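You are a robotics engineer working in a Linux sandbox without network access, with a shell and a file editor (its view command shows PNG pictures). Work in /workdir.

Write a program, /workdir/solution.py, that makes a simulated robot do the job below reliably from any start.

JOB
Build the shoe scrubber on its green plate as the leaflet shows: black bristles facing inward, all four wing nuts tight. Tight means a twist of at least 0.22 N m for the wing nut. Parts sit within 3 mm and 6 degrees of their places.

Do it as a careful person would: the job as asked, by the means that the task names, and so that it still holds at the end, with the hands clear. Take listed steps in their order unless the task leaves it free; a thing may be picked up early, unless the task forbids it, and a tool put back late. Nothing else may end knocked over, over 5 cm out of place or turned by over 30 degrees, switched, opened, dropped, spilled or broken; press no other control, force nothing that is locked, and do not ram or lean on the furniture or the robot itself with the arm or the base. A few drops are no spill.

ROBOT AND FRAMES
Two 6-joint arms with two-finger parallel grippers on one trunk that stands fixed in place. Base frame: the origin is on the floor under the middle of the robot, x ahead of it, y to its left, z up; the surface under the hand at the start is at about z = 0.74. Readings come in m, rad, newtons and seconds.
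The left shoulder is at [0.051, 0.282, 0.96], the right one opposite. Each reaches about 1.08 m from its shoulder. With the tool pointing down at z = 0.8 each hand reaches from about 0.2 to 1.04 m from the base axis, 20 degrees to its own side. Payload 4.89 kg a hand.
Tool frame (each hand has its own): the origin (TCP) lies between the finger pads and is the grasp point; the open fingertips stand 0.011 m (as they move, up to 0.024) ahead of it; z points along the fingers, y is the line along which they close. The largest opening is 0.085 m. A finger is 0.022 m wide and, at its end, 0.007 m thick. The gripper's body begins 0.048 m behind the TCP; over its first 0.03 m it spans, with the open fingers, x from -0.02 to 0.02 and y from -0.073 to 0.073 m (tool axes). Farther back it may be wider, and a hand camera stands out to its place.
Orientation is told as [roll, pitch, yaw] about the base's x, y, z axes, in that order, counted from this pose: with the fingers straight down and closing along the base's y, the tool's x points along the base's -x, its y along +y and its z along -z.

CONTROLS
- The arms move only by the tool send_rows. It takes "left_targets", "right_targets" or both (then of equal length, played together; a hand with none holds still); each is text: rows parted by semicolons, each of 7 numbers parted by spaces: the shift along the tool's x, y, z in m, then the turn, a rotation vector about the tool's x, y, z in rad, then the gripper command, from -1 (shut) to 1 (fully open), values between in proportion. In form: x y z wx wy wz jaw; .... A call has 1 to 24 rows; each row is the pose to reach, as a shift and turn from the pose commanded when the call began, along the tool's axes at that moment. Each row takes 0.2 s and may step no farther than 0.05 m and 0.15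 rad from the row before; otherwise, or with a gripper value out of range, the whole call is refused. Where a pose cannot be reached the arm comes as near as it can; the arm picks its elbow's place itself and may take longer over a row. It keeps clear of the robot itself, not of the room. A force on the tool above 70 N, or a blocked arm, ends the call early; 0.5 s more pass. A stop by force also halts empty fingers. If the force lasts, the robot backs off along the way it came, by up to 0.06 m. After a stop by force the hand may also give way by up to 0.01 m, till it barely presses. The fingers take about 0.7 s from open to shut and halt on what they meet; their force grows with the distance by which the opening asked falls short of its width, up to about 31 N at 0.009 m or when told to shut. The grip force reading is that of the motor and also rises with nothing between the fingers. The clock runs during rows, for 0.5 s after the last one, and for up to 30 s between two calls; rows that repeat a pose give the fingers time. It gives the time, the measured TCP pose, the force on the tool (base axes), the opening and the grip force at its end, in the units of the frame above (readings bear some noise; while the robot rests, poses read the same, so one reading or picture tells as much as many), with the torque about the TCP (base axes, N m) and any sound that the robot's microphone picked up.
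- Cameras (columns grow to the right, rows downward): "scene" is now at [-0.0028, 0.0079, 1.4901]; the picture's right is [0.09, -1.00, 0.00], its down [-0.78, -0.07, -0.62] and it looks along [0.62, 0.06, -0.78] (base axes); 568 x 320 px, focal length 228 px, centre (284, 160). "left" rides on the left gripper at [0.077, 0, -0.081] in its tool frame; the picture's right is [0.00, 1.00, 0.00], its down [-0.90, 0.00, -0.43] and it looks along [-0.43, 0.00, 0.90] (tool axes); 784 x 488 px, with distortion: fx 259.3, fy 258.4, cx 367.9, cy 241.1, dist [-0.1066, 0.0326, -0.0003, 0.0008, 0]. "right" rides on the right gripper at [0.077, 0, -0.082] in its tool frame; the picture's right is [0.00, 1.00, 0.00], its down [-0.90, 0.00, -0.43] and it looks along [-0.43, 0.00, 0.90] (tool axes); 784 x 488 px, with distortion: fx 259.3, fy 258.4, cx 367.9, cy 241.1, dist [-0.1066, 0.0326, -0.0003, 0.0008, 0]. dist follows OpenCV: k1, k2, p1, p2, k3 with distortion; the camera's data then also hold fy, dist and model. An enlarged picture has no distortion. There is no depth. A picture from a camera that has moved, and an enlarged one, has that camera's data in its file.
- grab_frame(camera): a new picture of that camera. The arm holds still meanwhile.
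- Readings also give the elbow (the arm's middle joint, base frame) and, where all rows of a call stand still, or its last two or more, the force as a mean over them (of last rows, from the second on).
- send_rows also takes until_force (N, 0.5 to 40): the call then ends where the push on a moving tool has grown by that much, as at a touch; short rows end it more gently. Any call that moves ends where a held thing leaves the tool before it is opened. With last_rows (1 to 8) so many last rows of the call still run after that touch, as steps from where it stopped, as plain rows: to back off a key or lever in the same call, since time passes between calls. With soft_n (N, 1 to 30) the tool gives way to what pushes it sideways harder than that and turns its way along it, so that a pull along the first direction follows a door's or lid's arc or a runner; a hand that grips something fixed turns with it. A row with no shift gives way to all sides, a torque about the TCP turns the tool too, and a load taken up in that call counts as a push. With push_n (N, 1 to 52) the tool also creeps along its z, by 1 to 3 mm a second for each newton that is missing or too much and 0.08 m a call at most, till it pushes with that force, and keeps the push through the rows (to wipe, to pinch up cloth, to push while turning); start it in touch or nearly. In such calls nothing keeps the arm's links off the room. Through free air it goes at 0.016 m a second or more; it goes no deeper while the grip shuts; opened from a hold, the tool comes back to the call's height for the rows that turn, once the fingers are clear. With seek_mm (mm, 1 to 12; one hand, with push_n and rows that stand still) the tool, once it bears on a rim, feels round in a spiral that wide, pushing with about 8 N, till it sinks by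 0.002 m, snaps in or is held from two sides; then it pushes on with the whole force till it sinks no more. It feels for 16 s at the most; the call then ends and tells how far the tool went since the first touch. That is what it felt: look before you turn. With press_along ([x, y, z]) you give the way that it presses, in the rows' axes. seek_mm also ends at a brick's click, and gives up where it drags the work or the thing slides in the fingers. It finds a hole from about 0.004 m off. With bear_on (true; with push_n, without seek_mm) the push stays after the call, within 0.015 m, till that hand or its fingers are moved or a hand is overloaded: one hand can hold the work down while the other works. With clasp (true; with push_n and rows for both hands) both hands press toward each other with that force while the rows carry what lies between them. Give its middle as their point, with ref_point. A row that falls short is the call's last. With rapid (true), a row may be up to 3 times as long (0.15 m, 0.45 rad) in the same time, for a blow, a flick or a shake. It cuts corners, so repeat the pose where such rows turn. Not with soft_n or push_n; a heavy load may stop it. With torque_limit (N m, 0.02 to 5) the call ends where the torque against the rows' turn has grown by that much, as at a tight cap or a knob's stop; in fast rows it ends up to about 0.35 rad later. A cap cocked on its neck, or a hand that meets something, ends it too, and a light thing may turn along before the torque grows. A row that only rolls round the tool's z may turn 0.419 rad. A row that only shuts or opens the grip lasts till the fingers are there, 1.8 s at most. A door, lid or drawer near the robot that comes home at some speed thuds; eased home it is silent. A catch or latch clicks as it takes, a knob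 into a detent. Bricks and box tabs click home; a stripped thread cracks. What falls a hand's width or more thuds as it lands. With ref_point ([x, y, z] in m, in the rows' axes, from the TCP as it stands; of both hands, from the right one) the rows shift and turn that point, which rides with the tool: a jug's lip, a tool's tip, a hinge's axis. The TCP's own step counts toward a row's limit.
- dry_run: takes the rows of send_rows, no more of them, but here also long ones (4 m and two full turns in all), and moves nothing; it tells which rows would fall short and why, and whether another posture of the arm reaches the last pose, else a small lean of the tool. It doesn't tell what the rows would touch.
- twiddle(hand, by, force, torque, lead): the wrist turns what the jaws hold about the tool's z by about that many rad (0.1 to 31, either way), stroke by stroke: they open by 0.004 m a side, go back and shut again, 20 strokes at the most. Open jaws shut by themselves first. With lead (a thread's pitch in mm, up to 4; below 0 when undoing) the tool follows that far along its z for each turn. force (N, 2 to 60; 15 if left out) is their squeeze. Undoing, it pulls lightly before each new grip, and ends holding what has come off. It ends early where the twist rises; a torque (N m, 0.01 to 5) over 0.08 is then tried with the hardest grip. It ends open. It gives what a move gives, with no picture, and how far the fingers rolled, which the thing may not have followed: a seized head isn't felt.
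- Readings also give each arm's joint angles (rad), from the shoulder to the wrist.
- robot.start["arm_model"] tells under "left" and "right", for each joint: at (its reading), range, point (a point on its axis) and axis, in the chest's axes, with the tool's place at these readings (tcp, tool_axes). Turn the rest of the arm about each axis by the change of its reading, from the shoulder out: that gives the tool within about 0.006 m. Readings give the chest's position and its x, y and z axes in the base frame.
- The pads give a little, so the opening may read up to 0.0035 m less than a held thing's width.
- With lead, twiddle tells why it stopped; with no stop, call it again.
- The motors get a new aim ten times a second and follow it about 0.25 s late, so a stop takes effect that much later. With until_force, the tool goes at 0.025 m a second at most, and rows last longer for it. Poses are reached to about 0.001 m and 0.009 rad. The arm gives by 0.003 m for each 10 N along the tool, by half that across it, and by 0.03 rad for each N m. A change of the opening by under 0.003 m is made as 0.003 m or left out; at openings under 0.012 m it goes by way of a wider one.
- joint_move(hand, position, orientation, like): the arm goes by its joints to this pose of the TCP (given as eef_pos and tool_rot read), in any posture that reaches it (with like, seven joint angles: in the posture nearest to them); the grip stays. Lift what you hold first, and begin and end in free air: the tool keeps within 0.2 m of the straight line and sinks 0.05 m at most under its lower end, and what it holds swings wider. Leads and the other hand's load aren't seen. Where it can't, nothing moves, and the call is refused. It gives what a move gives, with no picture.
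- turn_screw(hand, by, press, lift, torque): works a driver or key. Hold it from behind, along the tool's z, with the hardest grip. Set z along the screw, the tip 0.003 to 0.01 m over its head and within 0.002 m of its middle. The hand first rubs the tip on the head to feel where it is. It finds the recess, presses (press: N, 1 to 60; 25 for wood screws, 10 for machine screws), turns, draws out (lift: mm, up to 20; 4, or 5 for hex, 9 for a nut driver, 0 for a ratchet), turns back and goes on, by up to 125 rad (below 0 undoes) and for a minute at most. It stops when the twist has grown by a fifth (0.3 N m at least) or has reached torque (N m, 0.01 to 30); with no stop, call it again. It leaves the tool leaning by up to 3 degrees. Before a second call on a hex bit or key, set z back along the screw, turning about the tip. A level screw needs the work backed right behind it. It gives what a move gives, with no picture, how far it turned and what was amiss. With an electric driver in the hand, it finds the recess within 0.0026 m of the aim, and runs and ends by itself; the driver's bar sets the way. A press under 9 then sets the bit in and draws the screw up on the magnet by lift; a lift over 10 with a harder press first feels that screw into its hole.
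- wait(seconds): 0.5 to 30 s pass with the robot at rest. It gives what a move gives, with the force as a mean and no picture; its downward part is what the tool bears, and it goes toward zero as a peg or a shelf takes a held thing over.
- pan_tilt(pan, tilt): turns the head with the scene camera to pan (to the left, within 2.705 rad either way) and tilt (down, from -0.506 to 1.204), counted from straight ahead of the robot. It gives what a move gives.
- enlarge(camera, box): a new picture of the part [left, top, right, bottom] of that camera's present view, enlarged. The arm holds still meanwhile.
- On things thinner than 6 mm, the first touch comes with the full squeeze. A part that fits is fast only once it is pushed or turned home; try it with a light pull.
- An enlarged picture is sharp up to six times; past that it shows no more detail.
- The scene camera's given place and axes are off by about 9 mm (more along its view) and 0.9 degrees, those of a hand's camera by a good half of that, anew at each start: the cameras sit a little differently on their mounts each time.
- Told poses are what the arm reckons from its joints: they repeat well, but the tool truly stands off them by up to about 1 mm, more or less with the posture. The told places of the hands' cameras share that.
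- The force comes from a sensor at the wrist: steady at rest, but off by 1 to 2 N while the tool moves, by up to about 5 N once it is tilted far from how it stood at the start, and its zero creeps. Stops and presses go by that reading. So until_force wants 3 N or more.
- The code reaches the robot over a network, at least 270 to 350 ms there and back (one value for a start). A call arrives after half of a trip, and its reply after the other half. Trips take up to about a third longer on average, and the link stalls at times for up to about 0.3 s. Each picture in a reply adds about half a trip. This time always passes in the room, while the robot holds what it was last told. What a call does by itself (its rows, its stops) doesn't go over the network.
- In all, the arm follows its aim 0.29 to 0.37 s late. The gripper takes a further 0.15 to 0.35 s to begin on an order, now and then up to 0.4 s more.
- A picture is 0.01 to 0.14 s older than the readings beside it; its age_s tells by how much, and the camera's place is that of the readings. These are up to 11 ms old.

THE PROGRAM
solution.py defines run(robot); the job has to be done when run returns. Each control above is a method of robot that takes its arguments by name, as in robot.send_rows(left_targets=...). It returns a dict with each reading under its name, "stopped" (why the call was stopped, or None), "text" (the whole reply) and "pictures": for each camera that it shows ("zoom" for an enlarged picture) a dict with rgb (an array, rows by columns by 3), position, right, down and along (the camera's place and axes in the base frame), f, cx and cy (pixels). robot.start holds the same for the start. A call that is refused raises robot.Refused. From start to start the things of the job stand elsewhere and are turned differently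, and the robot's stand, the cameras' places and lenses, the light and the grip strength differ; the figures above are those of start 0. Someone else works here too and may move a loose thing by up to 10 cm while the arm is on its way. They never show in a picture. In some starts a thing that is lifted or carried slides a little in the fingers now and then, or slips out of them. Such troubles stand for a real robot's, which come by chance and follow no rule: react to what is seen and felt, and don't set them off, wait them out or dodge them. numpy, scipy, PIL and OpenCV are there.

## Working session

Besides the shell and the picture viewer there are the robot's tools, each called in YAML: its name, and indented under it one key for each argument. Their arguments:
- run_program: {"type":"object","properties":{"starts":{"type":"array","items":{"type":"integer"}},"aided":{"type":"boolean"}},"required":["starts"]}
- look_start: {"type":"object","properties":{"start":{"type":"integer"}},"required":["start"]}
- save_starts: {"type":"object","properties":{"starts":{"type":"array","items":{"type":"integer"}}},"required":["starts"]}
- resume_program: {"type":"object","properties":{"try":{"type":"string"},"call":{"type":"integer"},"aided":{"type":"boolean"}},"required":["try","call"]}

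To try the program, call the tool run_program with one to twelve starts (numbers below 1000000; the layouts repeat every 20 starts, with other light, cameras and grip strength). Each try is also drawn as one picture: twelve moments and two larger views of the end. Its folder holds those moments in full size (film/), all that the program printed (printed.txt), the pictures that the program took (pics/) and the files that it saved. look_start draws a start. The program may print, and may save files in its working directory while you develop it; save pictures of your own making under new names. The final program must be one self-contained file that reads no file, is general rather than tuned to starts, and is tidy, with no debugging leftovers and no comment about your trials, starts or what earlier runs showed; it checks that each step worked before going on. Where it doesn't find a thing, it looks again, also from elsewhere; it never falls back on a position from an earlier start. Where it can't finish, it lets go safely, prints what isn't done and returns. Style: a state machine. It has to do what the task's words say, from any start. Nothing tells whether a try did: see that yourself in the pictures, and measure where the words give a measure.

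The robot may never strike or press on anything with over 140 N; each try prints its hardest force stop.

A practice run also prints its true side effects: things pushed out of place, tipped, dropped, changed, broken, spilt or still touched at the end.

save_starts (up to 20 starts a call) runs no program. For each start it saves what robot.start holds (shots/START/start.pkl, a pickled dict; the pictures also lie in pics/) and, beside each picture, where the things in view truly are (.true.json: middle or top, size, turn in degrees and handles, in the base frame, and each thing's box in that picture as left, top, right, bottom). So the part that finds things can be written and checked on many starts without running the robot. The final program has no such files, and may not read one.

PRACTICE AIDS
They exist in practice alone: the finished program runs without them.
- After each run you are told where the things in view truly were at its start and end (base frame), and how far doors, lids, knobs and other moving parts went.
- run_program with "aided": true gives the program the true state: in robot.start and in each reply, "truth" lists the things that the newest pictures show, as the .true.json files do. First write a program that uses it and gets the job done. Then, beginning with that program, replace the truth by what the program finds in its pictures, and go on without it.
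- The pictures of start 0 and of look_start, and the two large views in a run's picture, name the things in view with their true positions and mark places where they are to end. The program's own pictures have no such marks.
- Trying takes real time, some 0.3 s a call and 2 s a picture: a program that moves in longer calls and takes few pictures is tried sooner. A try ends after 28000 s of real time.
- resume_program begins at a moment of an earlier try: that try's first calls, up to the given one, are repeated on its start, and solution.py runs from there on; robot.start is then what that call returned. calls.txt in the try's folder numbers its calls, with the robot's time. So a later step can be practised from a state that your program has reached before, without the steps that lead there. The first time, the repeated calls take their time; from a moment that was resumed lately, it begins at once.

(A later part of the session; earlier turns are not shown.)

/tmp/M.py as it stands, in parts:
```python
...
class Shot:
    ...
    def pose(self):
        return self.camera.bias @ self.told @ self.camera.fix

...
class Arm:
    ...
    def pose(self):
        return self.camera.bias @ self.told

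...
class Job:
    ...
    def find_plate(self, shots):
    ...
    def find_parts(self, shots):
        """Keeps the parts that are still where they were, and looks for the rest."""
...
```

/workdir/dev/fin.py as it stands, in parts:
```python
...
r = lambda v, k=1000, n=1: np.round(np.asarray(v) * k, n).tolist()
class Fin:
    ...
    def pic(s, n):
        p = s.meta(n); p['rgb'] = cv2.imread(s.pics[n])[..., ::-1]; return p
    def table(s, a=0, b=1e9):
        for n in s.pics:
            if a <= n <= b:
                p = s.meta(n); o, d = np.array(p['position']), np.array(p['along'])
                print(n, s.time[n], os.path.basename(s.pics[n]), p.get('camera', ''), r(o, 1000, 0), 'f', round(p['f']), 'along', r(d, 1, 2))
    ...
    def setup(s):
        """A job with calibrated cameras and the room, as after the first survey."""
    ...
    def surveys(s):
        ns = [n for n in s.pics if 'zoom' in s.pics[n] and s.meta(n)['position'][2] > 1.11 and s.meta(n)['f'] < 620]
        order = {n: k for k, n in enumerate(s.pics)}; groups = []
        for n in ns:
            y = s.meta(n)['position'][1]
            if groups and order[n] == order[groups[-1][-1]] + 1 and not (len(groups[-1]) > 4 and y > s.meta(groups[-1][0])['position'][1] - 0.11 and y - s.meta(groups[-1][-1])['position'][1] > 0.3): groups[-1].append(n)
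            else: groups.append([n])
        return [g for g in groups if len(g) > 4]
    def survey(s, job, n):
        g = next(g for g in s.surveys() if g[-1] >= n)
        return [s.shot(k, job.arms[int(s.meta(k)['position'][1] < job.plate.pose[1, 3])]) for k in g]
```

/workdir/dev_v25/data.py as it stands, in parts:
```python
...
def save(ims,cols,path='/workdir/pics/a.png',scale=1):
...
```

```bash
cd /workdir; cat dev/p5_job.py
```

```text
# ---------------------------------------------------------------- the job

CALIBRATION_VIEWS = [(0, -0.15, 0, 0), (0, -0.15, 1.4, 0), (-0.4, -0.1, 0, 0), (0, -0.55, 0, 0),      # roll, pitch,
                     (0, -0.15, -1.4, 0), (0.25, -0.25, 0, 0), (0, -0.15, 0, -0.12), (0, -0.15, 0, 0.16)]   # yaw, aside
SURVEY_VIEWS = [(-0.38, 0.12), (-0.11, 0.12), (-0.11, 0.36), (-0.38, 0.36)]
SURVEY_NUDGES = [(0, 0), (-0.09, 0.05), (0.06, -0.04), (-0.04, 0.1)]
SEARCH_ORDER = ('side brush', 'red brush', 'wing nut', 'sleeve', 'scraper bar')
SEAT_NUDGES = np.array([(0, 0, 0), (0, 0, 0), (1.3, 0, 0), (-1.3, 0, 0), (0, 1.3, 0), (0, -1.3, 0)]) * MM
# How far above its seat a part may seem to stop and still be down; a nut stops where its thread begins.
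PROUD = {'red brush': 0.0035, 'scraper bar': 0.006, 'sleeve': 0.006, 'side brush': 0.006, 'wing nut': 0.0105}
TIGHT = 0.42        # N m at the wrist: the twist asked for, the thread's drag and a margin
LEAST_BEND = 0.4        # of the elbow, for work at a nut
MOST_DRAW = 0.04        # how far the plate may be drawn toward the robot
MOST_TROUBLES, MOST_PICKS, MOST_STROKES = 30, 70, 24


class Job:
    """The state machine: each state is a method that returns the next one, or None at the end."""

    def __init__(self, robot):
        self.robot = robot
        self.arms = [Arm(robot, 'left'), Arm(robot, 'right')]
        self.head = Camera(robot, 'scene')
        self.steps = leaflet_steps()
        self.seats = [seat for step in self.steps for seat in step]
        self.bench = self.plate = self.plate_start = self.overview = None
        self.arm = self.thing = self.grip = self.lean = self.seat = self.goal = None
        self.uncalibrated = list(self.arms)
        self.surveys = self.troubles = self.picks = 0
        self.put_aside = self.stale = False

    def run(self):
        state = self.locate
        while state:
            try:
                state = state()
            except (Trouble, self.robot.Refused, ValueError) as trouble:      # the last: a fit with nothing to go on
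                print('%s: %s' % (state.__name__, trouble))
                self.troubles += 1
                state = self.recover if self.troubles < MOST_TROUBLES + 4 else self.finish

    # ------------------------------------------------------------ what is known

    @property
    def spent(self):
        return self.troubles >= MOST_TROUBLES or self.picks >= MOST_PICKS

    @property
    def open_seats(self):
        """The empty seats of the leaflet's first unfinished step."""
        return next((seats for step in self.steps if (seats := [seat for seat in step if not seat.thing])), [])

    @property
    def built(self):
        return [seat.thing for seat in self.seats if seat.thing]

    @property
    def loose(self):
        return [thing for thing in self.bench.things if thing.kind in GRIPS and thing not in self.built]

    def others(self, thing):
        return [other for other in self.bench.things if other is not thing]

    def seat_of(self, thing, proud=0.0025):
        return next((seat for seat in self.open_seats if seat.takes(thing, self.plate.pose, proud)), None)

    def build_in(self, thing, seat):
        thing.pose = min(seat.poses(self.plate.pose), key=lambda home: gap(home, thing.pose)[1])
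        seat.thing, self.bench.mishaps, self.bench.shunned = thing, [], []
        print('%s built in' % thing.kind)

    def move_plate(self, pose):
        change = pose @ inverse(self.plate.pose)
        for thing in [self.plate, *self.built]:
            thing.pose = change @ thing.pose

    def fit_plate(self, rough, shots, rise):
        """The plate's pose in the pictures, and how well they bear it out; the parts on it help to find it."""
        shape, back, doubt = self.plate.shape, inverse(self.plate.pose), (0.002, 0.002, rise, 1e-5, 1e-5, 0.01)
        parts = [prism.moved(back @ thing.pose) for thing in self.built for prism in thing.shape.prisms]
        pose, share = fit_widely(Shape(shape.prisms + parts, shape.rings, 8 * MM), rough, shots, doubt, (),
                                 grid(*[np.arange(-2, 3) * 0.0035] * 2, [0]))
        screens = [(thing.shape, pose @ back @ thing.pose) for thing in self.built]
        return fit(shape, pose, shots, doubt, screens=screens, reaches=(1, 0.7, 0.5, 0.4))[0], share

    # ------------------------------------------------------------ plans

    def outlets(self, arm, kind):
        """Where a hand can take a part of this kind: (price, state, poses of the part), the cheapest first."""
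        shape, seats = SHAPES[kind], [seat for seat in self.open_seats if seat.kind == kind]
        found = [(0, self.insert, [pose for seat in seats for pose in seat.poses(self.plate.pose)])]
        places, detour = self.bench.free_places(3), 24 + MISHAP_PRICE / 2 * len(self.bench.mishaps)
        if kind not in SMALL:
            middle = shift(*places[0][:2], TABLE + 0.17) @ turn(arm.side * PI / 4 * X)
            found.append((detour + 2, self.hand_over, [middle @ same for same in ALIKE[kind]]))
        for k, rest in enumerate(RESTS[kind]):
            yaws = np.arange(12) * PI / 6 if k == 0 else (0, PI / 2, PI) if kind in SMALL else (0, PI)
            poses = np.array([resting(kind, turn(yaw * Z) @ rest, at, TABLE + MM) for at in places for yaw in yaws])
            found.append((detour + (36 + 8 * k if k else 0), self.set_down, poses[self.bench.bare_under(shape, poses)]))
        found = [outlet for outlet in found if len(outlet[2]) and (outlet[1] == self.set_down or not self.put_aside)]
        return sorted(found, key=lambda outlet: outlet[0])

    def onward(self, arm, kind, grip, in_hand, outlets, limit=np.inf):
        """The cheapest way on for a part in this grip: price, state and the part's pose."""
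        best = limit, None, None
        for price, state, poses in outlets:
            if price < best[0] and state != (self.hand_over if grip in GRIPS[kind] else self.insert):
                prices = price + self.bench.rate(arm, np.array(poses) @ inverse(in_hand), grip.width, slack=0.002)
                best = (prices.min(), state, poses[prices.argmin()]) if prices.min() < best[0] else best
        return best if best[1] else (np.inf, None, None)

    def best_pick(self, thing):
        """The cheapest way to take up a part and bring it on: price, arm, grip, the part's like pose and a lean."""
        kind, options = thing.kind, []
        leans = [0] if kind in SMALL else [0, 0.15, -0.15, 0.3, -0.3]
        ways = [(same, lean) for same in ALIKE[kind] for lean in leans]
        for grip in GRIPS[kind] + ([] if self.seat_of(thing, PROUD[kind]) else SPARE_GRIPS[kind]):
            tilted = {lean: grip.pose @ about(grip.point, lean * X) for lean in leans}
            poses = np.array([thing.pose @ same @ tilted[lean] for same, lean in ways])
            for arm in self.arms:
                prices = self.bench.rate(arm, poses, grip.width, thing) + [50 * abs(lean) for _, lean in ways]
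                options.append((grip.price + prices.min(), arm, grip, *ways[prices.argmin()]))
        outlets = {arm: self.outlets(arm, kind) for arm in self.arms}
        best = (np.inf,)
        for price, arm, grip, same, lean in sorted(options, key=lambda option: option[0]):
            if price < best[0]:
                price += self.onward(arm, kind, grip, inverse(grip.pose), outlets[arm], best[0] - price)[0]
                best = (price, arm, grip, thing.pose @ same, lean) if price < best[0] else best
        return best

    def shortfall(self):
        """How far the plate has to be drawn toward the robot for the hands to work all its nuts."""
        tools = np.array([self.plate.pose @ seat.pose @ GRIPS['wing nut'][0].pose for seat in self.steps[-1]])
        way, most = 0, MOST_DRAW - (self.plate_start - self.plate.pose)[0, 3]
        while way + 0.005 <= most and np.max([arm.solve(shift(-way, 0, 0.06) @ tools)[0][:, 2]
                                             for arm in self.arms], 0).min() < LEAST_BEND:
            way += 0.005
        return way

    # ------------------------------------------------------------ states: getting to know the bench

    def locate(self):
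        """Finds the plate and the room with the head's camera."""
        for arm in self.arms:
            arm.line(arm.park)
        for pan in (0, 0.5, -0.5):
            self.robot.pan_tilt(pan=pan + 0.03 * self.troubles, tilt=0.9)
            self.overview = Shot(self.robot.grab_frame(camera='scene')['pictures']['scene'], self.head)
            patch = green_patch(self.overview, TABLE + PLATE_TOP * MM)
            if patch and 0.17 < patch[1].min() and patch[1].max() < 0.33:
                self.plate = Thing('plate', shift(*patch[0], TABLE) @ turn(patch[2] * Z))
                self.head.learn_table(self.overview, self.plate.pose)
                self.bench = Bench(self.arms, Room([self.overview], self.plate.pose), self.plate)
                self.uncalibrated = list(self.arms)
                return self.calibrate
        raise Trouble('the green plate is not in sight')

    def calibrate(self):
        """Finds a hand camera's true place from eight views of the plate, and ties its frame to the plate."""
        arm, shots, plate = self.uncalibrated[0], [], self.plate.pose
        arm.camera.fix, arm.camera.bias = np.eye(4), np.eye(4)
        arm.set_jaws(0)
        fingers, tool = arm.shoot(apply(arm.pose, SEAM), 0.022), arm.pose
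        for roll, pitch, yaw, aside in CALIBRATION_VIEWS:
            rotation = turn((roll * arm.side, pitch, 0)) @ turn(yaw * arm.side * Z) @ DOWN
            if not self.bench.view_from(arm, plate[:3, 3] + (0, aside * arm.side, 0.04), 0.29, rotation, 0.12):
                continue
            if not shots:
                plate = rough_plate(arm.shoot(plate[:3, 3] + grid([-0.15, 0.15], [-0.15, 0.15], [0]), 0))
            shots.append(arm.shoot(apply(plate, MARKS), 0.018))
        plate, misfit = calibrate(arm.camera, shots, plate, fingers, tool) if len(shots) > 4 else (plate, np.inf)
        if misfit > 0.5 * MM:
            raise Trouble('the views of the plate do not agree')
        if arm is self.arms[0]:
            self.head.bias = shift(*(plate[:2, 3] - self.plate.pose[:2, 3]), 0) @ self.head.bias
            self.plate.pose = self.plate_start = frame(plate[:3, :3], (*plate[:2, 3], TABLE))
        if np.linalg.norm((self.plate.pose - plate)[:2, 3]) > 0.005:
            raise Trouble('the hands see the plate in different places')
        arm.camera.bias = shift((self.plate.pose - plate)[:3, 3])
        self.uncalibrated.pop(0)
        return self.calibrate if self.uncalibrated else self.survey

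    def survey(self):
        """Looks over the whole table, each time from other places, and finds what is not yet built in."""
        bench, shots = self.bench, []
        nudge = SURVEY_NUDGES[self.surveys % len(SURVEY_NUDGES)]
        self.surveys += 1
        for arm in self.arms:
            for ahead, aside in np.add(SURVEY_VIEWS, nudge):
                target = np.array([bench.room.foot + ahead, self.plate.pose[1, 3] + arm.side * aside, TABLE])
                if bench.view_from(arm, target, 0.4, DOWN, 0.12):
                    shots.append(arm.shoot(target + grid([-0.17, 0.19], [-0.22, 0.22], [0]), 0))
                    if arm.camera.table_colour is None:
                        arm.camera.learn_table(shots[-1], self.plate.pose)
        if self.surveys == 1:
            bench.room = Room([*shots, self.overview], self.plate.pose)
        self.find_plate(shots)
        self.find_parts(shots)
        bench.shunned, self.stale, self.thing = [], False, None
        return self.choose

    def find_plate(self, shots):
        pose, share = self.fit_plate(self.plate.pose, shots, 1e-5)
        for plate in find_boards('plate', shots) if share < 0.65 else ():
            rough = min((plate.pose @ same for same in HALF_TURNS), key=lambda new: gap(new, pose)[1])
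            pose, share = max((pose, share), self.fit_plate(rough, shots, 1e-5), key=lambda pair: pair[1])
        if share < 0.48:
            raise Trouble('the plate is not to be seen')
        self.move_plate(pose)

    def find_parts(self, shots):
        """Keeps the parts that are still where they were, and looks for the rest."""
        known = [self.plate, *find_boards('tray', shots, self.bench.things), *self.built]
        known += [thing for thing in self.loose if not thing.doubted and still_there(thing, shots, self.others(thing))]
        for seat in self.open_seats if self.picks else ():
            known += find_on_posts(seat, self.plate.pose, shots, known)
        doubted = [thing for thing in self.loose if thing.doubted]
        for kind in SEARCH_ORDER:
            wanted = sum(seat.kind == kind for seat in self.seats) - sum(thing.kind == kind for thing in known)
            known += find(kind, shots, known, doubted, self.bench.room.holds, wanted) if wanted > 0 else []
        for seat in self.open_seats[:1]:      # if the next part is missing, even a poor match is worth a closer look
            if all(thing.kind != seat.kind or thing in self.built for thing in known):
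                known += find(seat.kind, shots, known, doubted, self.bench.room.holds, 1, 0.3)
        self.bench.things = known

    # ------------------------------------------------------------ states: fetching a part

    def choose(self):
        """Takes on a part for the leaflet's next step: one that lies on the plate, else the easiest to get at."""
        if not self.open_seats or self.spent:
            return self.finish
        if self.stale:
            return self.survey
        kind, self.put_aside = self.open_seats[0].kind, False
        things = [thing for thing in self.loose if thing.kind == kind]
        if not things:
            raise Trouble('no %s is in sight' % kind)
        things = [thing for thing in things if np.linalg.norm((thing.middle - self.plate.middle)[:2]) < 0.135] or things
        plans = [(self.best_pick(thing), thing) for thing in ([self.thing] if self.thing in things else things)]
        plan, self.thing = min(plans, key=lambda pair: min(pair[0][0], 200) + 10 * pair[1].failures)
        self.arm = plan[1] if np.isfinite(plan[0]) else self.arms[int(self.thing.middle[1] < 0)]
        return self.inspect

    def inspect(self):
        """Looks at the part closely from two sides, and plans the grip."""
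        arm, thing, shots = self.arm, self.thing, []
        for yaw in (-0.8, 0.8):
            if self.bench.view_from(arm, thing.middle, 0.17 + thing.shape.radius, turn(yaw * Z) @ DOWN, 0.4):
                shots.append(arm.shoot(thing.corners, 0.03))
        pose, quality = examine(thing, shots, self.others(thing))
        if quality < 0.5:
            thing.doubted = True
            raise Trouble('the %s is not where it was' % thing.kind)
        thing.pose = pose
        if thing.kind != 'wing nut' and self.seat_of(thing):
            self.build_in(thing, self.seat_of(thing))
            return self.choose
        plan = self.best_pick(thing)
        if np.isinf(plan[0]):
            return self.shove
        self.arm, self.grip, thing.pose, self.lean = plan[1:]
        return self.pick

    def shove(self):
        """Pushes a part that the jaws can't get round out into the open."""
        thing = self.thing
        self.picks += 1
        ways = [(price, arm, start, end) for arm in self.arms for price, start, end in self.bench.shoves(arm, thing)]
        if not ways or self.spent:
            return self.make_room
        _, arm, start, end = min(ways, key=lambda way: way[0])
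        self.arm = arm
        arm.set_jaws(LEAST_OPENING)
        self.bench.travel(arm, start)
        arm.feel(end, force=8)
        thing.pose = shift((arm.pose - start)[:3, 3] * 0.9) @ thing.pose
        self.bench.mishaps.append((arm, start))      # should it still be stuck, it is pushed another way
        arm.line(shift(0.04 * Z) @ arm.aim)
        return self.inspect

    def make_room(self):
        """Turns to the loose part that stands nearest in the way, so as to put it aside."""
        points = cKDTree(apply(self.thing.pose, self.thing.shape.edges[:, :3]))
        gaps = {thing: points.query(apply(thing.pose, thing.shape.edges[:, :3]))[0].min()
                for thing in self.loose if thing is not self.thing}
        if self.put_aside or self.spent or min(gaps.values(), default=np.inf) > 0.06:
            raise Trouble('there is no room to get at the %s' % self.thing.kind)
        self.thing = min(gaps, key=lambda thing: gaps[thing] + 0.02 * thing.failures)
        self.put_aside = True
        return self.inspect

    def pick(self):
        """Checks from just above that the part is still there, then takes it."""
        arm, thing, grip, bench = self.arm, self.thing, self.grip, self.bench
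        self.picks += 1
        hold = grip.pose @ about(grip.point, self.lean * X)
        up = upward(thing.pose @ hold)
        above = shift(0.05 * up) @ thing.pose @ hold
        opening = bench.opening_for(thing.pose @ hold, grip.width + 0.02 * abs(self.lean), thing)
        wide = np.isfinite(bench.hand_price(above[None], FULL_OPENING, 0, None)[0])
        arm.set_jaws(FULL_OPENING if wide else opening)
        bench.travel(arm, above)
        pose, quality = settle(thing.kind, thing.pose, [arm.shoot(thing.corners, 0.01)],
                               screens_of(self.others(thing)), (0.0015, 0.0015, 0.0004, 0.01, 0.01, 0.02))
        if quality < 0.45 or gap(pose, thing.pose)[0] > 0.004:
            raise Trouble('the %s has moved' % thing.kind)
        thing.pose, tool = pose, pose @ hold
        arm.set_jaws(opening)
        if arm.feel(shift(0.04 * up) @ tool, tool) and (arm.pose - tool)[2, 3] > 0.002:
            raise Trouble('the fingers met something on the way to the %s' % thing.kind)
        arm.take(thing, grip)
        bench.things.remove(thing)
        self.seat = self.seat_of(thing, PROUD[thing.kind])
        if self.seat and grip in GRIPS['wing nut']:
            return self.tighten
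        if arm.feel(shift(0.015 * Z) @ arm.aim, force=12):
            raise Trouble('the %s does not come up' % thing.kind)
        return self.carry

    def carry(self):
        """Decides where the part in the hand goes."""
        arm, kind = self.arm, self.arm.held.kind
        _, state, self.goal = self.onward(arm, kind, arm.grip, arm.in_hand, self.outlets(arm, kind))
        if not state:
            self.bench.shunned += self.bench.free_places(3)
            raise Trouble('there is no place for the %s' % kind)
        return state

    def release(self, arm):
        """Counts the part in the hand among the things on the table again."""
        arm.held.pose = arm.pose @ arm.in_hand
        self.bench.things.append(arm.held)
        arm.held = None

    def let_go(self, arm):
        """Opens the jaws as far as there is room and draws the hand up."""
        arm.set_jaws(self.bench.opening_for(arm.pose, arm.grip.width))
        self.release(arm)
        arm.line(shift(0.04 * upward(arm.pose)) @ arm.aim)

    def set_down(self):
        """Puts the part on the bare table, to be taken anew."""
        arm = self.arm
        self.bench.shunned.append(self.goal[:3, 3])      # a second go takes another place
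        self.bench.travel(arm, overhead(arm, self.goal @ inverse(arm.in_hand)))
        doubt = (0.008 if arm.measure_held() else 0.03) + 0.003 * arm.held.failures
        tool = self.goal @ inverse(arm.in_hand)
        arm.line(at_height(tool, arm.aim[2, 3] - 0.01))
        if not arm.touch_down() or (arm.pose - tool)[2, 3] > doubt or arm.width < NOTHING:
            raise Trouble('the %s did not meet the table' % arm.held.kind)
        self.let_go(arm)
        return self.choose

    def hand_over(self):
        """The other hand takes a tipped part by its upright grip."""
        giver, thing, bench = self.arm, self.arm.held, self.bench
        taker = bench.other(giver)
        bench.travel(giver, self.goal @ inverse(giver.in_hand))
        giver.measure_held()
        thing.pose, outlets = giver.pose @ giver.in_hand, self.outlets(taker, thing.kind)
        approach = np.array([shift(-0.06 * Z), np.eye(4)])
        options = [(grip.price + bench.rate(taker, pose @ grip.pose @ approach, grip.width).max()
                    + self.onward(taker, thing.kind, grip, inverse(grip.pose), outlets)[0], grip, pose)
                   for grip in GRIPS[thing.kind] for pose in [thing.pose @ same for same in ALIKE[thing.kind]]
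                   if np.linalg.norm(apply(pose @ grip.pose, grip.point) - apply(giver.pose, giver.grip.point)) > 0.07]
        price, grip, thing.pose = min(options, key=lambda option: option[0], default=(np.inf, None, thing.pose))
        if np.isinf(price):
            raise Trouble('the other hand cannot take the %s' % thing.kind)
        bench.travel(taker, thing.pose @ grip.pose @ approach[0], alone=False)
        taker.set_jaws(FULL_OPENING)
        thing.pose, share = fit_widely(
            thing.shape, thing.pose, [taker.shoot(thing.corners, 0.01)], (0.0015,) * 3 + (0.02,) * 3,
            [(gripper_outline(round(giver.width / MM)), giver.pose)], grid(*[(-0.003, 0, 0.003)] * 3))
        if share < 0.4:
            raise Trouble('the other hand does not see the %s' % thing.kind)
        taker.set_jaws(grip.width + SLACKS[0])
        if taker.feel(thing.pose @ grip.pose @ shift(-0.04 * Z), thing.pose @ grip.pose):
            raise Trouble('the other hand met something')
        taker.take(thing, grip)
        giver.held, self.arm = None, taker
        giver.set_jaws(giver.grip.width + SLACKS[0])
        giver.line(giver.aim @ shift(-0.06 * Z))
        bench.park(giver)
        return self.carry

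    # ------------------------------------------------------------ states: building in

    def sight(self, arm):
        """From just over the seat, measures the part in the hand and the plate with the same camera."""
        plate, goal = self.plate, self.goal
        inward = goal[:3, 1] * np.copysign(0.03, goal[:3, 1] @ (plate.pose - goal)[:3, 3])
        lookout = goal if arm.held.kind in SMALL else shift(inward) @ goal
        self.bench.travel(arm, overhead(arm, lookout @ inverse(arm.in_hand)))
        if not arm.measure_held():
            raise Trouble('the %s is not made out in the hand' % arm.held.kind)
        wide, screens = arm.shoot(plate.corners), screens_of(self.built)
        pose, share = self.fit_plate(plate.pose, [wide], 0.0005)
        if share < 0.48:
            raise Trouble('the plate is not where it was')
        posts = apply(pose, MARKS)
        away = np.linalg.norm((posts - (goal if arm.held.kind in SMALL else wide.pose)[:3, 3])[:, :2], axis=1)
        post = posts[np.argmin(away + ~wide.sees(posts + 0.2 * MM * Z, screens))]
        pose, _ = fit(plate.shape, pose, [arm.shoot([post, post - 0.012 * Z], 0.008)],
                      (0.0007, 0.0007, 0.0001, 1e-5, 1e-5, 1e-5), screens=screens, reaches=(1, 0.7, 0.5, 0.3, 0.3))
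        self.goal = pose @ inverse(plate.pose) @ goal
        self.move_plate(frame(pose[:3, :3], (*pose[:2, 3], TABLE)))

    def insert(self):
        """Lowers the part over its pins or studs, by feel; where it sticks, lifts it and tries a little aside."""
        arm, kind = self.arm, self.arm.held.kind
        self.seat = seat = min(self.open_seats, key=lambda seat: gap(self.plate.pose @ seat.pose, self.goal)[0])
        for nudge in SEAT_NUDGES:
            self.sight(arm)
            tool = self.goal @ inverse(arm.in_hand) @ shift(nudge)
            if self.bench.ease(arm, tool[None])[0] < 0:
                break
            arm.line(overhead(arm, tool))
            below = shift(-0.004 * Z) @ tool
            touched = arm.feel(*(shift(0, 0, seat.drop + k * MM) @ tool for k in range(3, -5, -1)), below)
            if kind in SMALL and (arm.pose - tool)[2, 3] > seat.drop - 0.004:
                arm.seek()
                below = frame(below[:3, :3], (*arm.pose[:2, 3], below[2, 3]))
            if PROUD[kind] < (arm.pose - tool)[2, 3] < seat.drop - 0.004 and arm.width > NOTHING:
                touched = arm.feel(below, force=8)
            down = touched and (arm.pose - tool)[2, 3] < PROUD[kind]
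            if down and kind == 'wing nut' and arm.width > NOTHING:
                if np.linalg.norm((arm.pose - tool)[:2, 3]) > 0.0035:
                    raise Trouble('the wing nut has slid off beside its stud')
                return self.tighten
            if down and kind == 'red brush' and self.shortfall():
                return self.draw_near
            if down or arm.width < NOTHING or arm.feel(overhead(arm, arm.aim), force=10):
                self.let_go(arm)
                return self.verify
        raise Trouble('the %s does not go home' % kind)

    def draw_near(self):
        """Draws the plate into reach by the brush that has just gone onto its pins."""
        arm, start = self.arm, self.arm.pose
        arm.feel(shift(-(self.shortfall() + 0.008) * X) @ arm.aim, force=40)      # the arm gives by about so much
        arm.send([arm.pose] * 2)
        self.move_plate(shift((arm.pose - start)[0, 3] * X) @ self.plate.pose)
        self.let_go(arm)
        return self.survey

    def tighten(self):
        """Runs the nut down by half turns of the wrist, then turns it in small steps till it is tight."""
        arm = self.arm
        floor = (self.plate.pose @ self.seat.pose @ inverse(arm.in_hand))[2, 3]
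        axis, zero = arm.pose[:2, 3], arm.torque[2]
        self.release(arm)
        for _ in range(MOST_STROKES):
            if arm.spin > 0.5:
                height = max(floor, arm.pose[2, 3])
                arm.set_jaws(0.05)
                arm.roll(-PI, 0.4)
                arm.aim, zero = arm.pose, arm.torque[2]
                arm.send([frame(arm.aim[:3, :3], (*axis, height))] * 2, [0.05, 0])
                if not 0.012 < arm.width < 0.024:
                    raise Trouble('the jaws have lost the wing nut')
            start = arm.pose
            stopped = arm.roll(PI / 2 - arm.spin, 0.25, push_n=4, torque_limit=0.15)
            axis = (start + arm.pose)[:2, 3] / 2
            for _ in range(10 if stopped else 0):
                arm.roll(0.08, 0.05)
                if arm.torque[2] - zero > TIGHT:
                    self.thing.pose = self.plate.pose @ self.seat.pose
                    arm.set_jaws(0.05)
                    arm.aim = arm.pose
                    arm.line(shift(0.04 * Z) @ arm.aim)
                    return self.verify
        raise Trouble('the wing nut does not come tight')

    def verify(self):
        """Checks in a picture that the part sits as the leaflet shows."""
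        arm, thing, shots = self.arm, self.thing, []
        spins = ALL_TURNS[:12] if thing.kind == 'wing nut' else ALL_TURNS[:1]
        for yaw in (0.8, -0.8):
            if self.bench.view_from(arm, thing.middle, 0.19 + thing.shape.radius, turn(yaw * Z) @ DOWN, 0.4):
                shots.append(arm.shoot(thing.corners, 0.03))
            pose, quality = max((settle(thing.kind, thing.pose @ spin, shots, screens_of(self.others(thing)),
                                        (0.002, 0.002, 0.002, 0.03, 0.03, 0.1)) for spin in spins),
                                key=lambda pair: pair[1])
            if quality > 0.45 and self.seat.takes(Thing(thing.kind, pose), self.plate.pose):
                thing.pose = pose
                self.build_in(thing, self.seat)
                return self.choose
        raise Trouble('the %s is not home' % thing.kind)

    # ------------------------------------------------------------ states: trouble and the end

    def recover(self):
        """Brings the hands clear by feel, puts aside what they hold, and has everything looked at anew."""
        if self.uncalibrated:
            return self.finish if self.spent else self.locate
        self.stale = self.put_aside = True
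        self.bench.mishaps.append(self.bench.errand)
        if self.thing:
            self.thing.failures += 1
            self.thing.doubted |= self.thing.failures > 2
        for arm in sorted(self.arms, key=lambda arm: bool(arm.held)):
            arm.send([arm.aim] * 3)
            if arm.width < NOTHING:
                arm.held = None
            if not arm.held and gap(arm.pose, arm.park)[0] > 0.02:
                if arm.opening == 0:
                    arm.set_jaws(arm.width + SLACKS[-2])
                arm.feel(arm.aim @ shift(-0.03 * Z), force=10)
            if arm.feel(overhead(arm, arm.aim), force=12) and arm.held:
                self.let_go(arm)
        return self.carry if self.arm and self.arm.held else self.choose

    def finish(self):
        """Lets go of anything still held, takes the hands away and tells how far the job has come."""
        for arm in self.arms:
            with suppress(Trouble, self.robot.Refused):
                if arm.held:
                    arm.touch_down()
                    self.let_go(arm)
                if self.bench:
                    self.bench.park(arm)
        missing = [seat.kind for seat in self.seats if not seat.thing]
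        print('Not done: ' + ', '.join(missing) if missing else 'The shoe scrubber is built.')


def run(robot):
    Job(robot).run()
```

```bash
cd /workdir; cat dev/fin.py; cat runs/037_start103/printed.txt | head -50; sed -n 100,200p runs/037_start103/calls.txt | cut -c1-200
```

```text
"""Offline access to a run of the final build: calibrates the cameras anew from its pictures."""
import glob, json, pickle, os, numpy as np, cv2, data
PARTS = 'p1_shapes p2_vision p2b_find p3_arm p4_plan p4b_bench p5_job'.split()
M = data.module(*PARTS)
r = lambda v, k=1000, n=1: np.round(np.asarray(v) * k, n).tolist()
class Fin:
    def __init__(s, name):
        s.dir = '/workdir/runs/' + name
        calls = [l.split() for l in open(s.dir + '/calls.txt')]
        nums = [(int(c[0]), float(c[1])) for c in calls if c[3] in ('enlarge', 'grab_frame')]
        files = [f for f in sorted(glob.glob(s.dir + '/pics/*.png'), key=lambda f: int(os.path.basename(f).split('_')[0])) if not os.path.basename(f).startswith('000')]
        s.pics = dict(zip([n for n, t in nums][-len(files):], files)); s.time = dict(nums)
    def meta(s, n): return json.load(open(s.pics[n][:-3] + 'json'))
    def pic(s, n):
        p = s.meta(n); p['rgb'] = cv2.imread(s.pics[n])[..., ::-1]; return p
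    def table(s, a=0, b=1e9):
        for n in s.pics:
            if a <= n <= b:
                p = s.meta(n); o, d = np.array(p['position']), np.array(p['along'])
                print(n, s.time[n], os.path.basename(s.pics[n]), p.get('camera', ''), r(o, 1000, 0), 'f', round(p['f']), 'along', r(d, 1, 2))
    def robot(s):
        class R: pass
        rb = R(); st = pickle.load(open('/workdir/shots/0/start.pkl', 'rb')) if os.path.exists('/workdir/shots/0/start.pkl') else None
        rb.start = dict(st); rb.start['pictures'] = {}
        for c in ('scene', 'left', 'right'):
            p = json.load(open(s.dir + '/pics/000_%s.json' % c)); p['rgb'] = cv2.imread(s.dir + '/pics/000_%s.png' % c)[..., ::-1]
            rb.start['pictures'][c] = p
        return rb
    def setup(s):
        """A job with calibrated cameras and the room, as after the first survey."""
        rb = s.robot(); job = M.Job(rb); ns = list(s.pics)
        ns = ns[max(k for k, n in enumerate(ns) if 'scene' in s.pics[n]):]
        job.overview = M.Shot(s.pic(ns[0]), job.head)
        patch = M.green_patch(job.overview, M.TABLE + 0.01)
        job.plate = M.Thing('plate', M.shift(*patch[0], M.TABLE) @ M.turn(patch[2] * M.Z))
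        job.head.learn_table(job.overview, job.plate.pose)
        k = 1
        for arm in job.arms:
            eye = M.told_pose(rb.start['pictures'][arm.name]); arm.stray = np.zeros(3)
            arm.mount = M.frame(M.twist(np.eye(4))[:3, None] * 0 + (M.inverse(M.DOWN) @ eye)[:3, :3], M.CAMERA_PLACE)
            fingers = s.shot(ns[k], arm, 0); tool = fingers.tool
            plate = M.rough_plate(s.shot(ns[k + 1], arm)); views = []
            k += 2
            while s.meta(ns[k])['position'][2] < 1.09: views.append(s.shot(ns[k], arm)); k += 1
            plate, misfit = M.calibrate(arm.camera, views, plate, fingers, tool)
            if arm is job.arms[0]:
                job.head.bias = M.shift(*(plate[:2, 3] - job.plate.pose[:2, 3]), 0)
                job.plate.pose = job.plate_start = M.frame(plate[:3, :3], (*plate[:2, 3], M.TABLE))
            arm.camera.bias = M.shift((job.plate.pose - plate)[:3, 3])
            arm.misfit = misfit
        shots = s.survey(job, ns[k])
        for shot in shots:
            if shot.camera.table_colour is None: shot.camera.learn_table(shot, job.plate.pose)
        job.bench = M.Bench(job.arms, M.Room([*shots, job.overview], job.plate.pose), job.plate)
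        s.first = ns[k]
        return job
    def shot(s, n, arm, width=0.0852):
        shot = M.Shot(s.pic(n), arm.camera)
        shot.tool = arm.camera.bias @ shot.told @ M.inverse(arm.mount)
        shot.screens = [(M.gripper_outline(round(width * 1000)), shot.tool)]
        return shot
    def surveys(s):
        ns = [n for n in s.pics if 'zoom' in s.pics[n] and s.meta(n)['position'][2] > 1.11 and s.meta(n)['f'] < 620]
        order = {n: k for k, n in enumerate(s.pics)}; groups = []
        for n in ns:
            y = s.meta(n)['position'][1]
            if groups and order[n] == order[groups[-1][-1]] + 1 and not (len(groups[-1]) > 4 and y > s.meta(groups[-1][0])['position'][1] - 0.11 and y - s.meta(groups[-1][-1])['position'][1] > 0.3): groups[-1].append(n)
            else: groups.append([n])
        return [g for g in groups if len(g) > 4]
    def survey(s, job, n):
        g = next(g for g in s.surveys() if g[-1] >= n)
        return [s.shot(k, job.arms[int(s.meta(k)['position'][1] < job.plate.pose[1, 3])]) for k in g]
red brush built in
pick: the red brush has moved
make_room: there is no room to get at the red brush
Not done: red brush, red brush, scraper bar, scraper bar, sleeve, sleeve, sleeve, sleeve, side brush, side brush, wing nut, wing nut, wing nut, wing nut
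100 244.4 s send_rows
101 245.6 s send_rows
102 249.2 s send_rows
103 249.7 s enlarge
104 252.8 s send_rows
105 253.3 s enlarge
106 256.2 s send_rows
107 256.6 s enlarge
108 259.7 s send_rows
109 260.0 s enlarge
110 262.4 s send_rows
111 265.6 s send_rows
112 266.1 s enlarge
113 269.3 s send_rows
114 269.7 s enlarge
115 272.6 s send_rows
116 273.0 s enlarge
117 276.2 s send_rows
118 276.6 s enlarge
119 281.9 s send_rows
120 285.6 s send_rows
121 286.1 s enlarge
122 290.4 s send_rows
123 290.8 s enlarge
124 295.4 s send_rows
125 298.2 s send_rows
126 303.6 s send_rows
127 307.2 s send_rows
128 308.6 s send_rows
129 311.8 s send_rows
130 314.0 s send_rows
131 314.4 s enlarge
132 318.7 s send_rows
133 319.1 s enlarge
134 325.1 s send_rows
135 327.9 s send_rows
136 333.2 s send_rows
137 335.4 s send_rows
138 336.8 s send_rows
139 340.0 s send_rows
140 342.0 s send_rows
141 342.4 s enlarge
142 346.7 s send_rows
143 347.1 s enlarge
144 353.5 s send_rows
145 356.3 s send_rows
146 361.4 s send_rows
147 362.9 s send_rows
148 364.3 s send_rows
149 367.5 s send_rows
150 369.5 s send_rows
151 369.9 s enlarge
152 374.2 s send_rows
153 374.5 s enlarge
154 380.7 s send_rows
155 383.5 s send_rows
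156 388.5 s send_rows
157 390.0 s send_rows
158 391.4 s send_rows
159 394.6 s send_rows
160 396.8 s send_rows
161 397.1 s enlarge
162 401.5 s send_rows
163 401.9 s enlarge
164 408.0 s send_rows
165 410.7 s send_rows
166 415.7 s send_rows
167 417.3 s send_rows
168 418.7 s send_rows
169 421.9 s send_rows
170 423.9 s send_rows
171 424.3 s enlarge
172 428.7 s send_rows
173 429.0 s enlarge
174 435.1 s send_rows
175 437.9 s send_rows
176 442.9 s send_rows
177 444.4 s send_rows
178 445.8 s send_rows
179 448.9 s send_rows
180 451.1 s send_rows
181 451.4 s enlarge
182 455.8 s send_rows
183 456.1 s enlarge
184 462.5 s send_rows
185 465.3 s send_rows
186 470.4 s send_rows
187 471.9 s send_rows
188 473.3 s send_rows
189 476.4 s send_rows
190 478.6 s send_rows
191 479.0 s enlarge
192 483.4 s send_rows
193 483.8 s enlarge
194 490.0 s send_rows
195 492.7 s send_rows
196 497.7 s send_rows
197 499.1 s send_rows
198 500.5 s send_rows
199 503.6 s send_rows
200 505.7 s send_rows
```

```bash
cd /workdir/dev; cat > t70.py <<'EOF'
from fin import *
import time
F=Fin('037_start103'); job=F.setup()
F.table(100,200)
print(F.surveys())
shots=F.survey(job,48); job.find_plate(shots); job.find_parts(shots)
for t in job.bench.things: print(t.kind, r(t.middle), round(np.degrees(np.arctan2(t.pose[1,0],t.pose[0,0])),1), r(t.pose[2,2],1,2))
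room=job.bench.room
print(vars(room))
pickle.dump([(t.kind,t.pose) for t in job.bench.things], open('/tmp/things48.pkl','wb'))
ims=[F.pic(n)['rgb'] for n in (121,123,131,133,141,143,151,153,161,163)]
data.save([np.ascontiguousarray(i) for i in ims],3,'/workdir/pics/a.png',0.7)
EOF
time python t70.py
```

```text
103 249.7 129_zoom.png  [295.0, 227.0, 1137.0] f 465 along [0.43, 0.0, -0.9]
105 253.3 132_zoom.png  [565.0, 227.0, 1138.0] f 468 along [0.43, 0.0, -0.9]
107 256.6 134_zoom.png  [565.0, 467.0, 1138.0] f 466 along [0.43, -0.0, -0.9]
109 260.0 136_zoom.png  [296.0, 466.0, 1137.0] f 465 along [0.43, -0.0, -0.9]
112 266.1 140_zoom.png  [297.0, -113.0, 1136.0] f 473 along [0.43, -0.0, -0.9]
114 269.7 142_zoom.png  [568.0, -112.0, 1137.0] f 471 along [0.43, -0.0, -0.9]
116 273.0 144_zoom.png  [568.0, -353.0, 1137.0] f 471 along [0.43, -0.0, -0.9]
118 276.6 146_zoom.png  [298.0, -353.0, 1136.0] f 471 along [0.43, -0.0, -0.9]
121 286.1 150_zoom.png  [598.0, 371.0, 1019.0] f 666 along [0.3, -0.31, -0.9]
123 290.8 152_zoom.png  [599.0, 222.0, 1019.0] f 663 along [0.3, 0.31, -0.9]
131 314.4 162_zoom.png  [655.0, 371.0, 1019.0] f 667 along [0.3, -0.31, -0.9]
133 319.1 164_zoom.png  [656.0, 222.0, 1019.0] f 664 along [0.3, 0.31, -0.9]
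141 342.4 173_zoom.png  [676.0, 371.0, 1019.0] f 667 along [0.3, -0.3, -0.9]
143 347.1 175_zoom.png  [676.0, 222.0, 1019.0] f 663 along [0.3, 0.31, -0.9]
151 369.9 184_zoom.png  [677.0, 374.0, 1019.0] f 666 along [0.3, -0.31, -0.9]
153 374.5 187_zoom.png  [677.0, 223.0, 1019.0] f 660 along [0.3, 0.31, -0.9]
161 397.1 196_zoom.png  [678.0, 375.0, 1019.0] f 666 along [0.3, -0.31, -0.9]
163 401.9 198_zoom.png  [678.0, 224.0, 1019.0] f 664 along [0.3, 0.31, -0.9]
171 424.3 207_zoom.png  [678.0, 374.0, 1018.0] f 666 along [0.3, -0.31, -0.9]
173 429.0 209_zoom.png  [678.0, 224.0, 1019.0] f 666 along [0.3, 0.31, -0.9]
181 451.4 218_zoom.png  [677.0, 374.0, 1019.0] f 663 along [0.3, -0.31, -0.9]
183 456.1 220_zoom.png  [678.0, 224.0, 1019.0] f 664 along [0.3, 0.31, -0.9]
191 479.0 229_zoom.png  [677.0, 374.0, 1019.0] f 667 along [0.3, -0.31, -0.9]
193 483.8 231_zoom.png  [678.0, 223.0, 1018.0] f 664 along [0.3, 0.31, -0.9]
[[48, 50, 52, 54, 57, 59, 61, 63], [103, 105, 107, 109, 112, 114, 116, 118]]
plate [635.2, 56.6, 787.8] 95.8 1.0
tray [640.9, 329.9, 750.4] 0.1 1.0
tray [641.3, -220.1, 750.4] -0.0 1.0
side brush [671.3, -129.6, 763.6] -180.0 1.0
side brush [671.3, -219.5, 763.7] 180.0 1.0
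red brush [671.0, 359.8, 769.2] -180.0 1.0
red brush [671.4, 232.2, 769.5] -180.0 1.0
red brush [671.2, 295.5, 769.0] -179.9 1.0
wing nut [439.0, -162.2, 747.4] 57.9 0.0
wing nut [457.0, -343.5, 747.7] 4.8 -0.0
wing nut [456.7, -218.4, 747.5] -2.0 -0.0
wing nut [492.4, -255.8, 748.6] -179.5 0.0
sleeve [569.3, 417.0, 764.1] -0.6 1.0
sleeve [459.6, 307.7, 754.5] 0.2 1.0
sleeve [368.6, 275.4, 754.9] 0.3 1.0
sleeve [533.2, 406.2, 763.4] -0.1 1.0
scraper bar [765.0, -385.1, 745.0] 179.2 -0.26
scraper bar [715.8, 404.1, 765.6] 179.5 1.0
{'right': np.float64(-0.5539999999999998), 'left': np.float64(0.6660000000000013), 'front': np.float64(0.23400000000000012), 'back': np.float64(1.034000000000001), 'foot': np.float64(0.8100000000000006), 'leaflet': (np.float64(-0.12599999999999945), np.float64(0.30600000000000094))}
real	0m22.330s
user	0m23.337s
sys	0m0.144s
```

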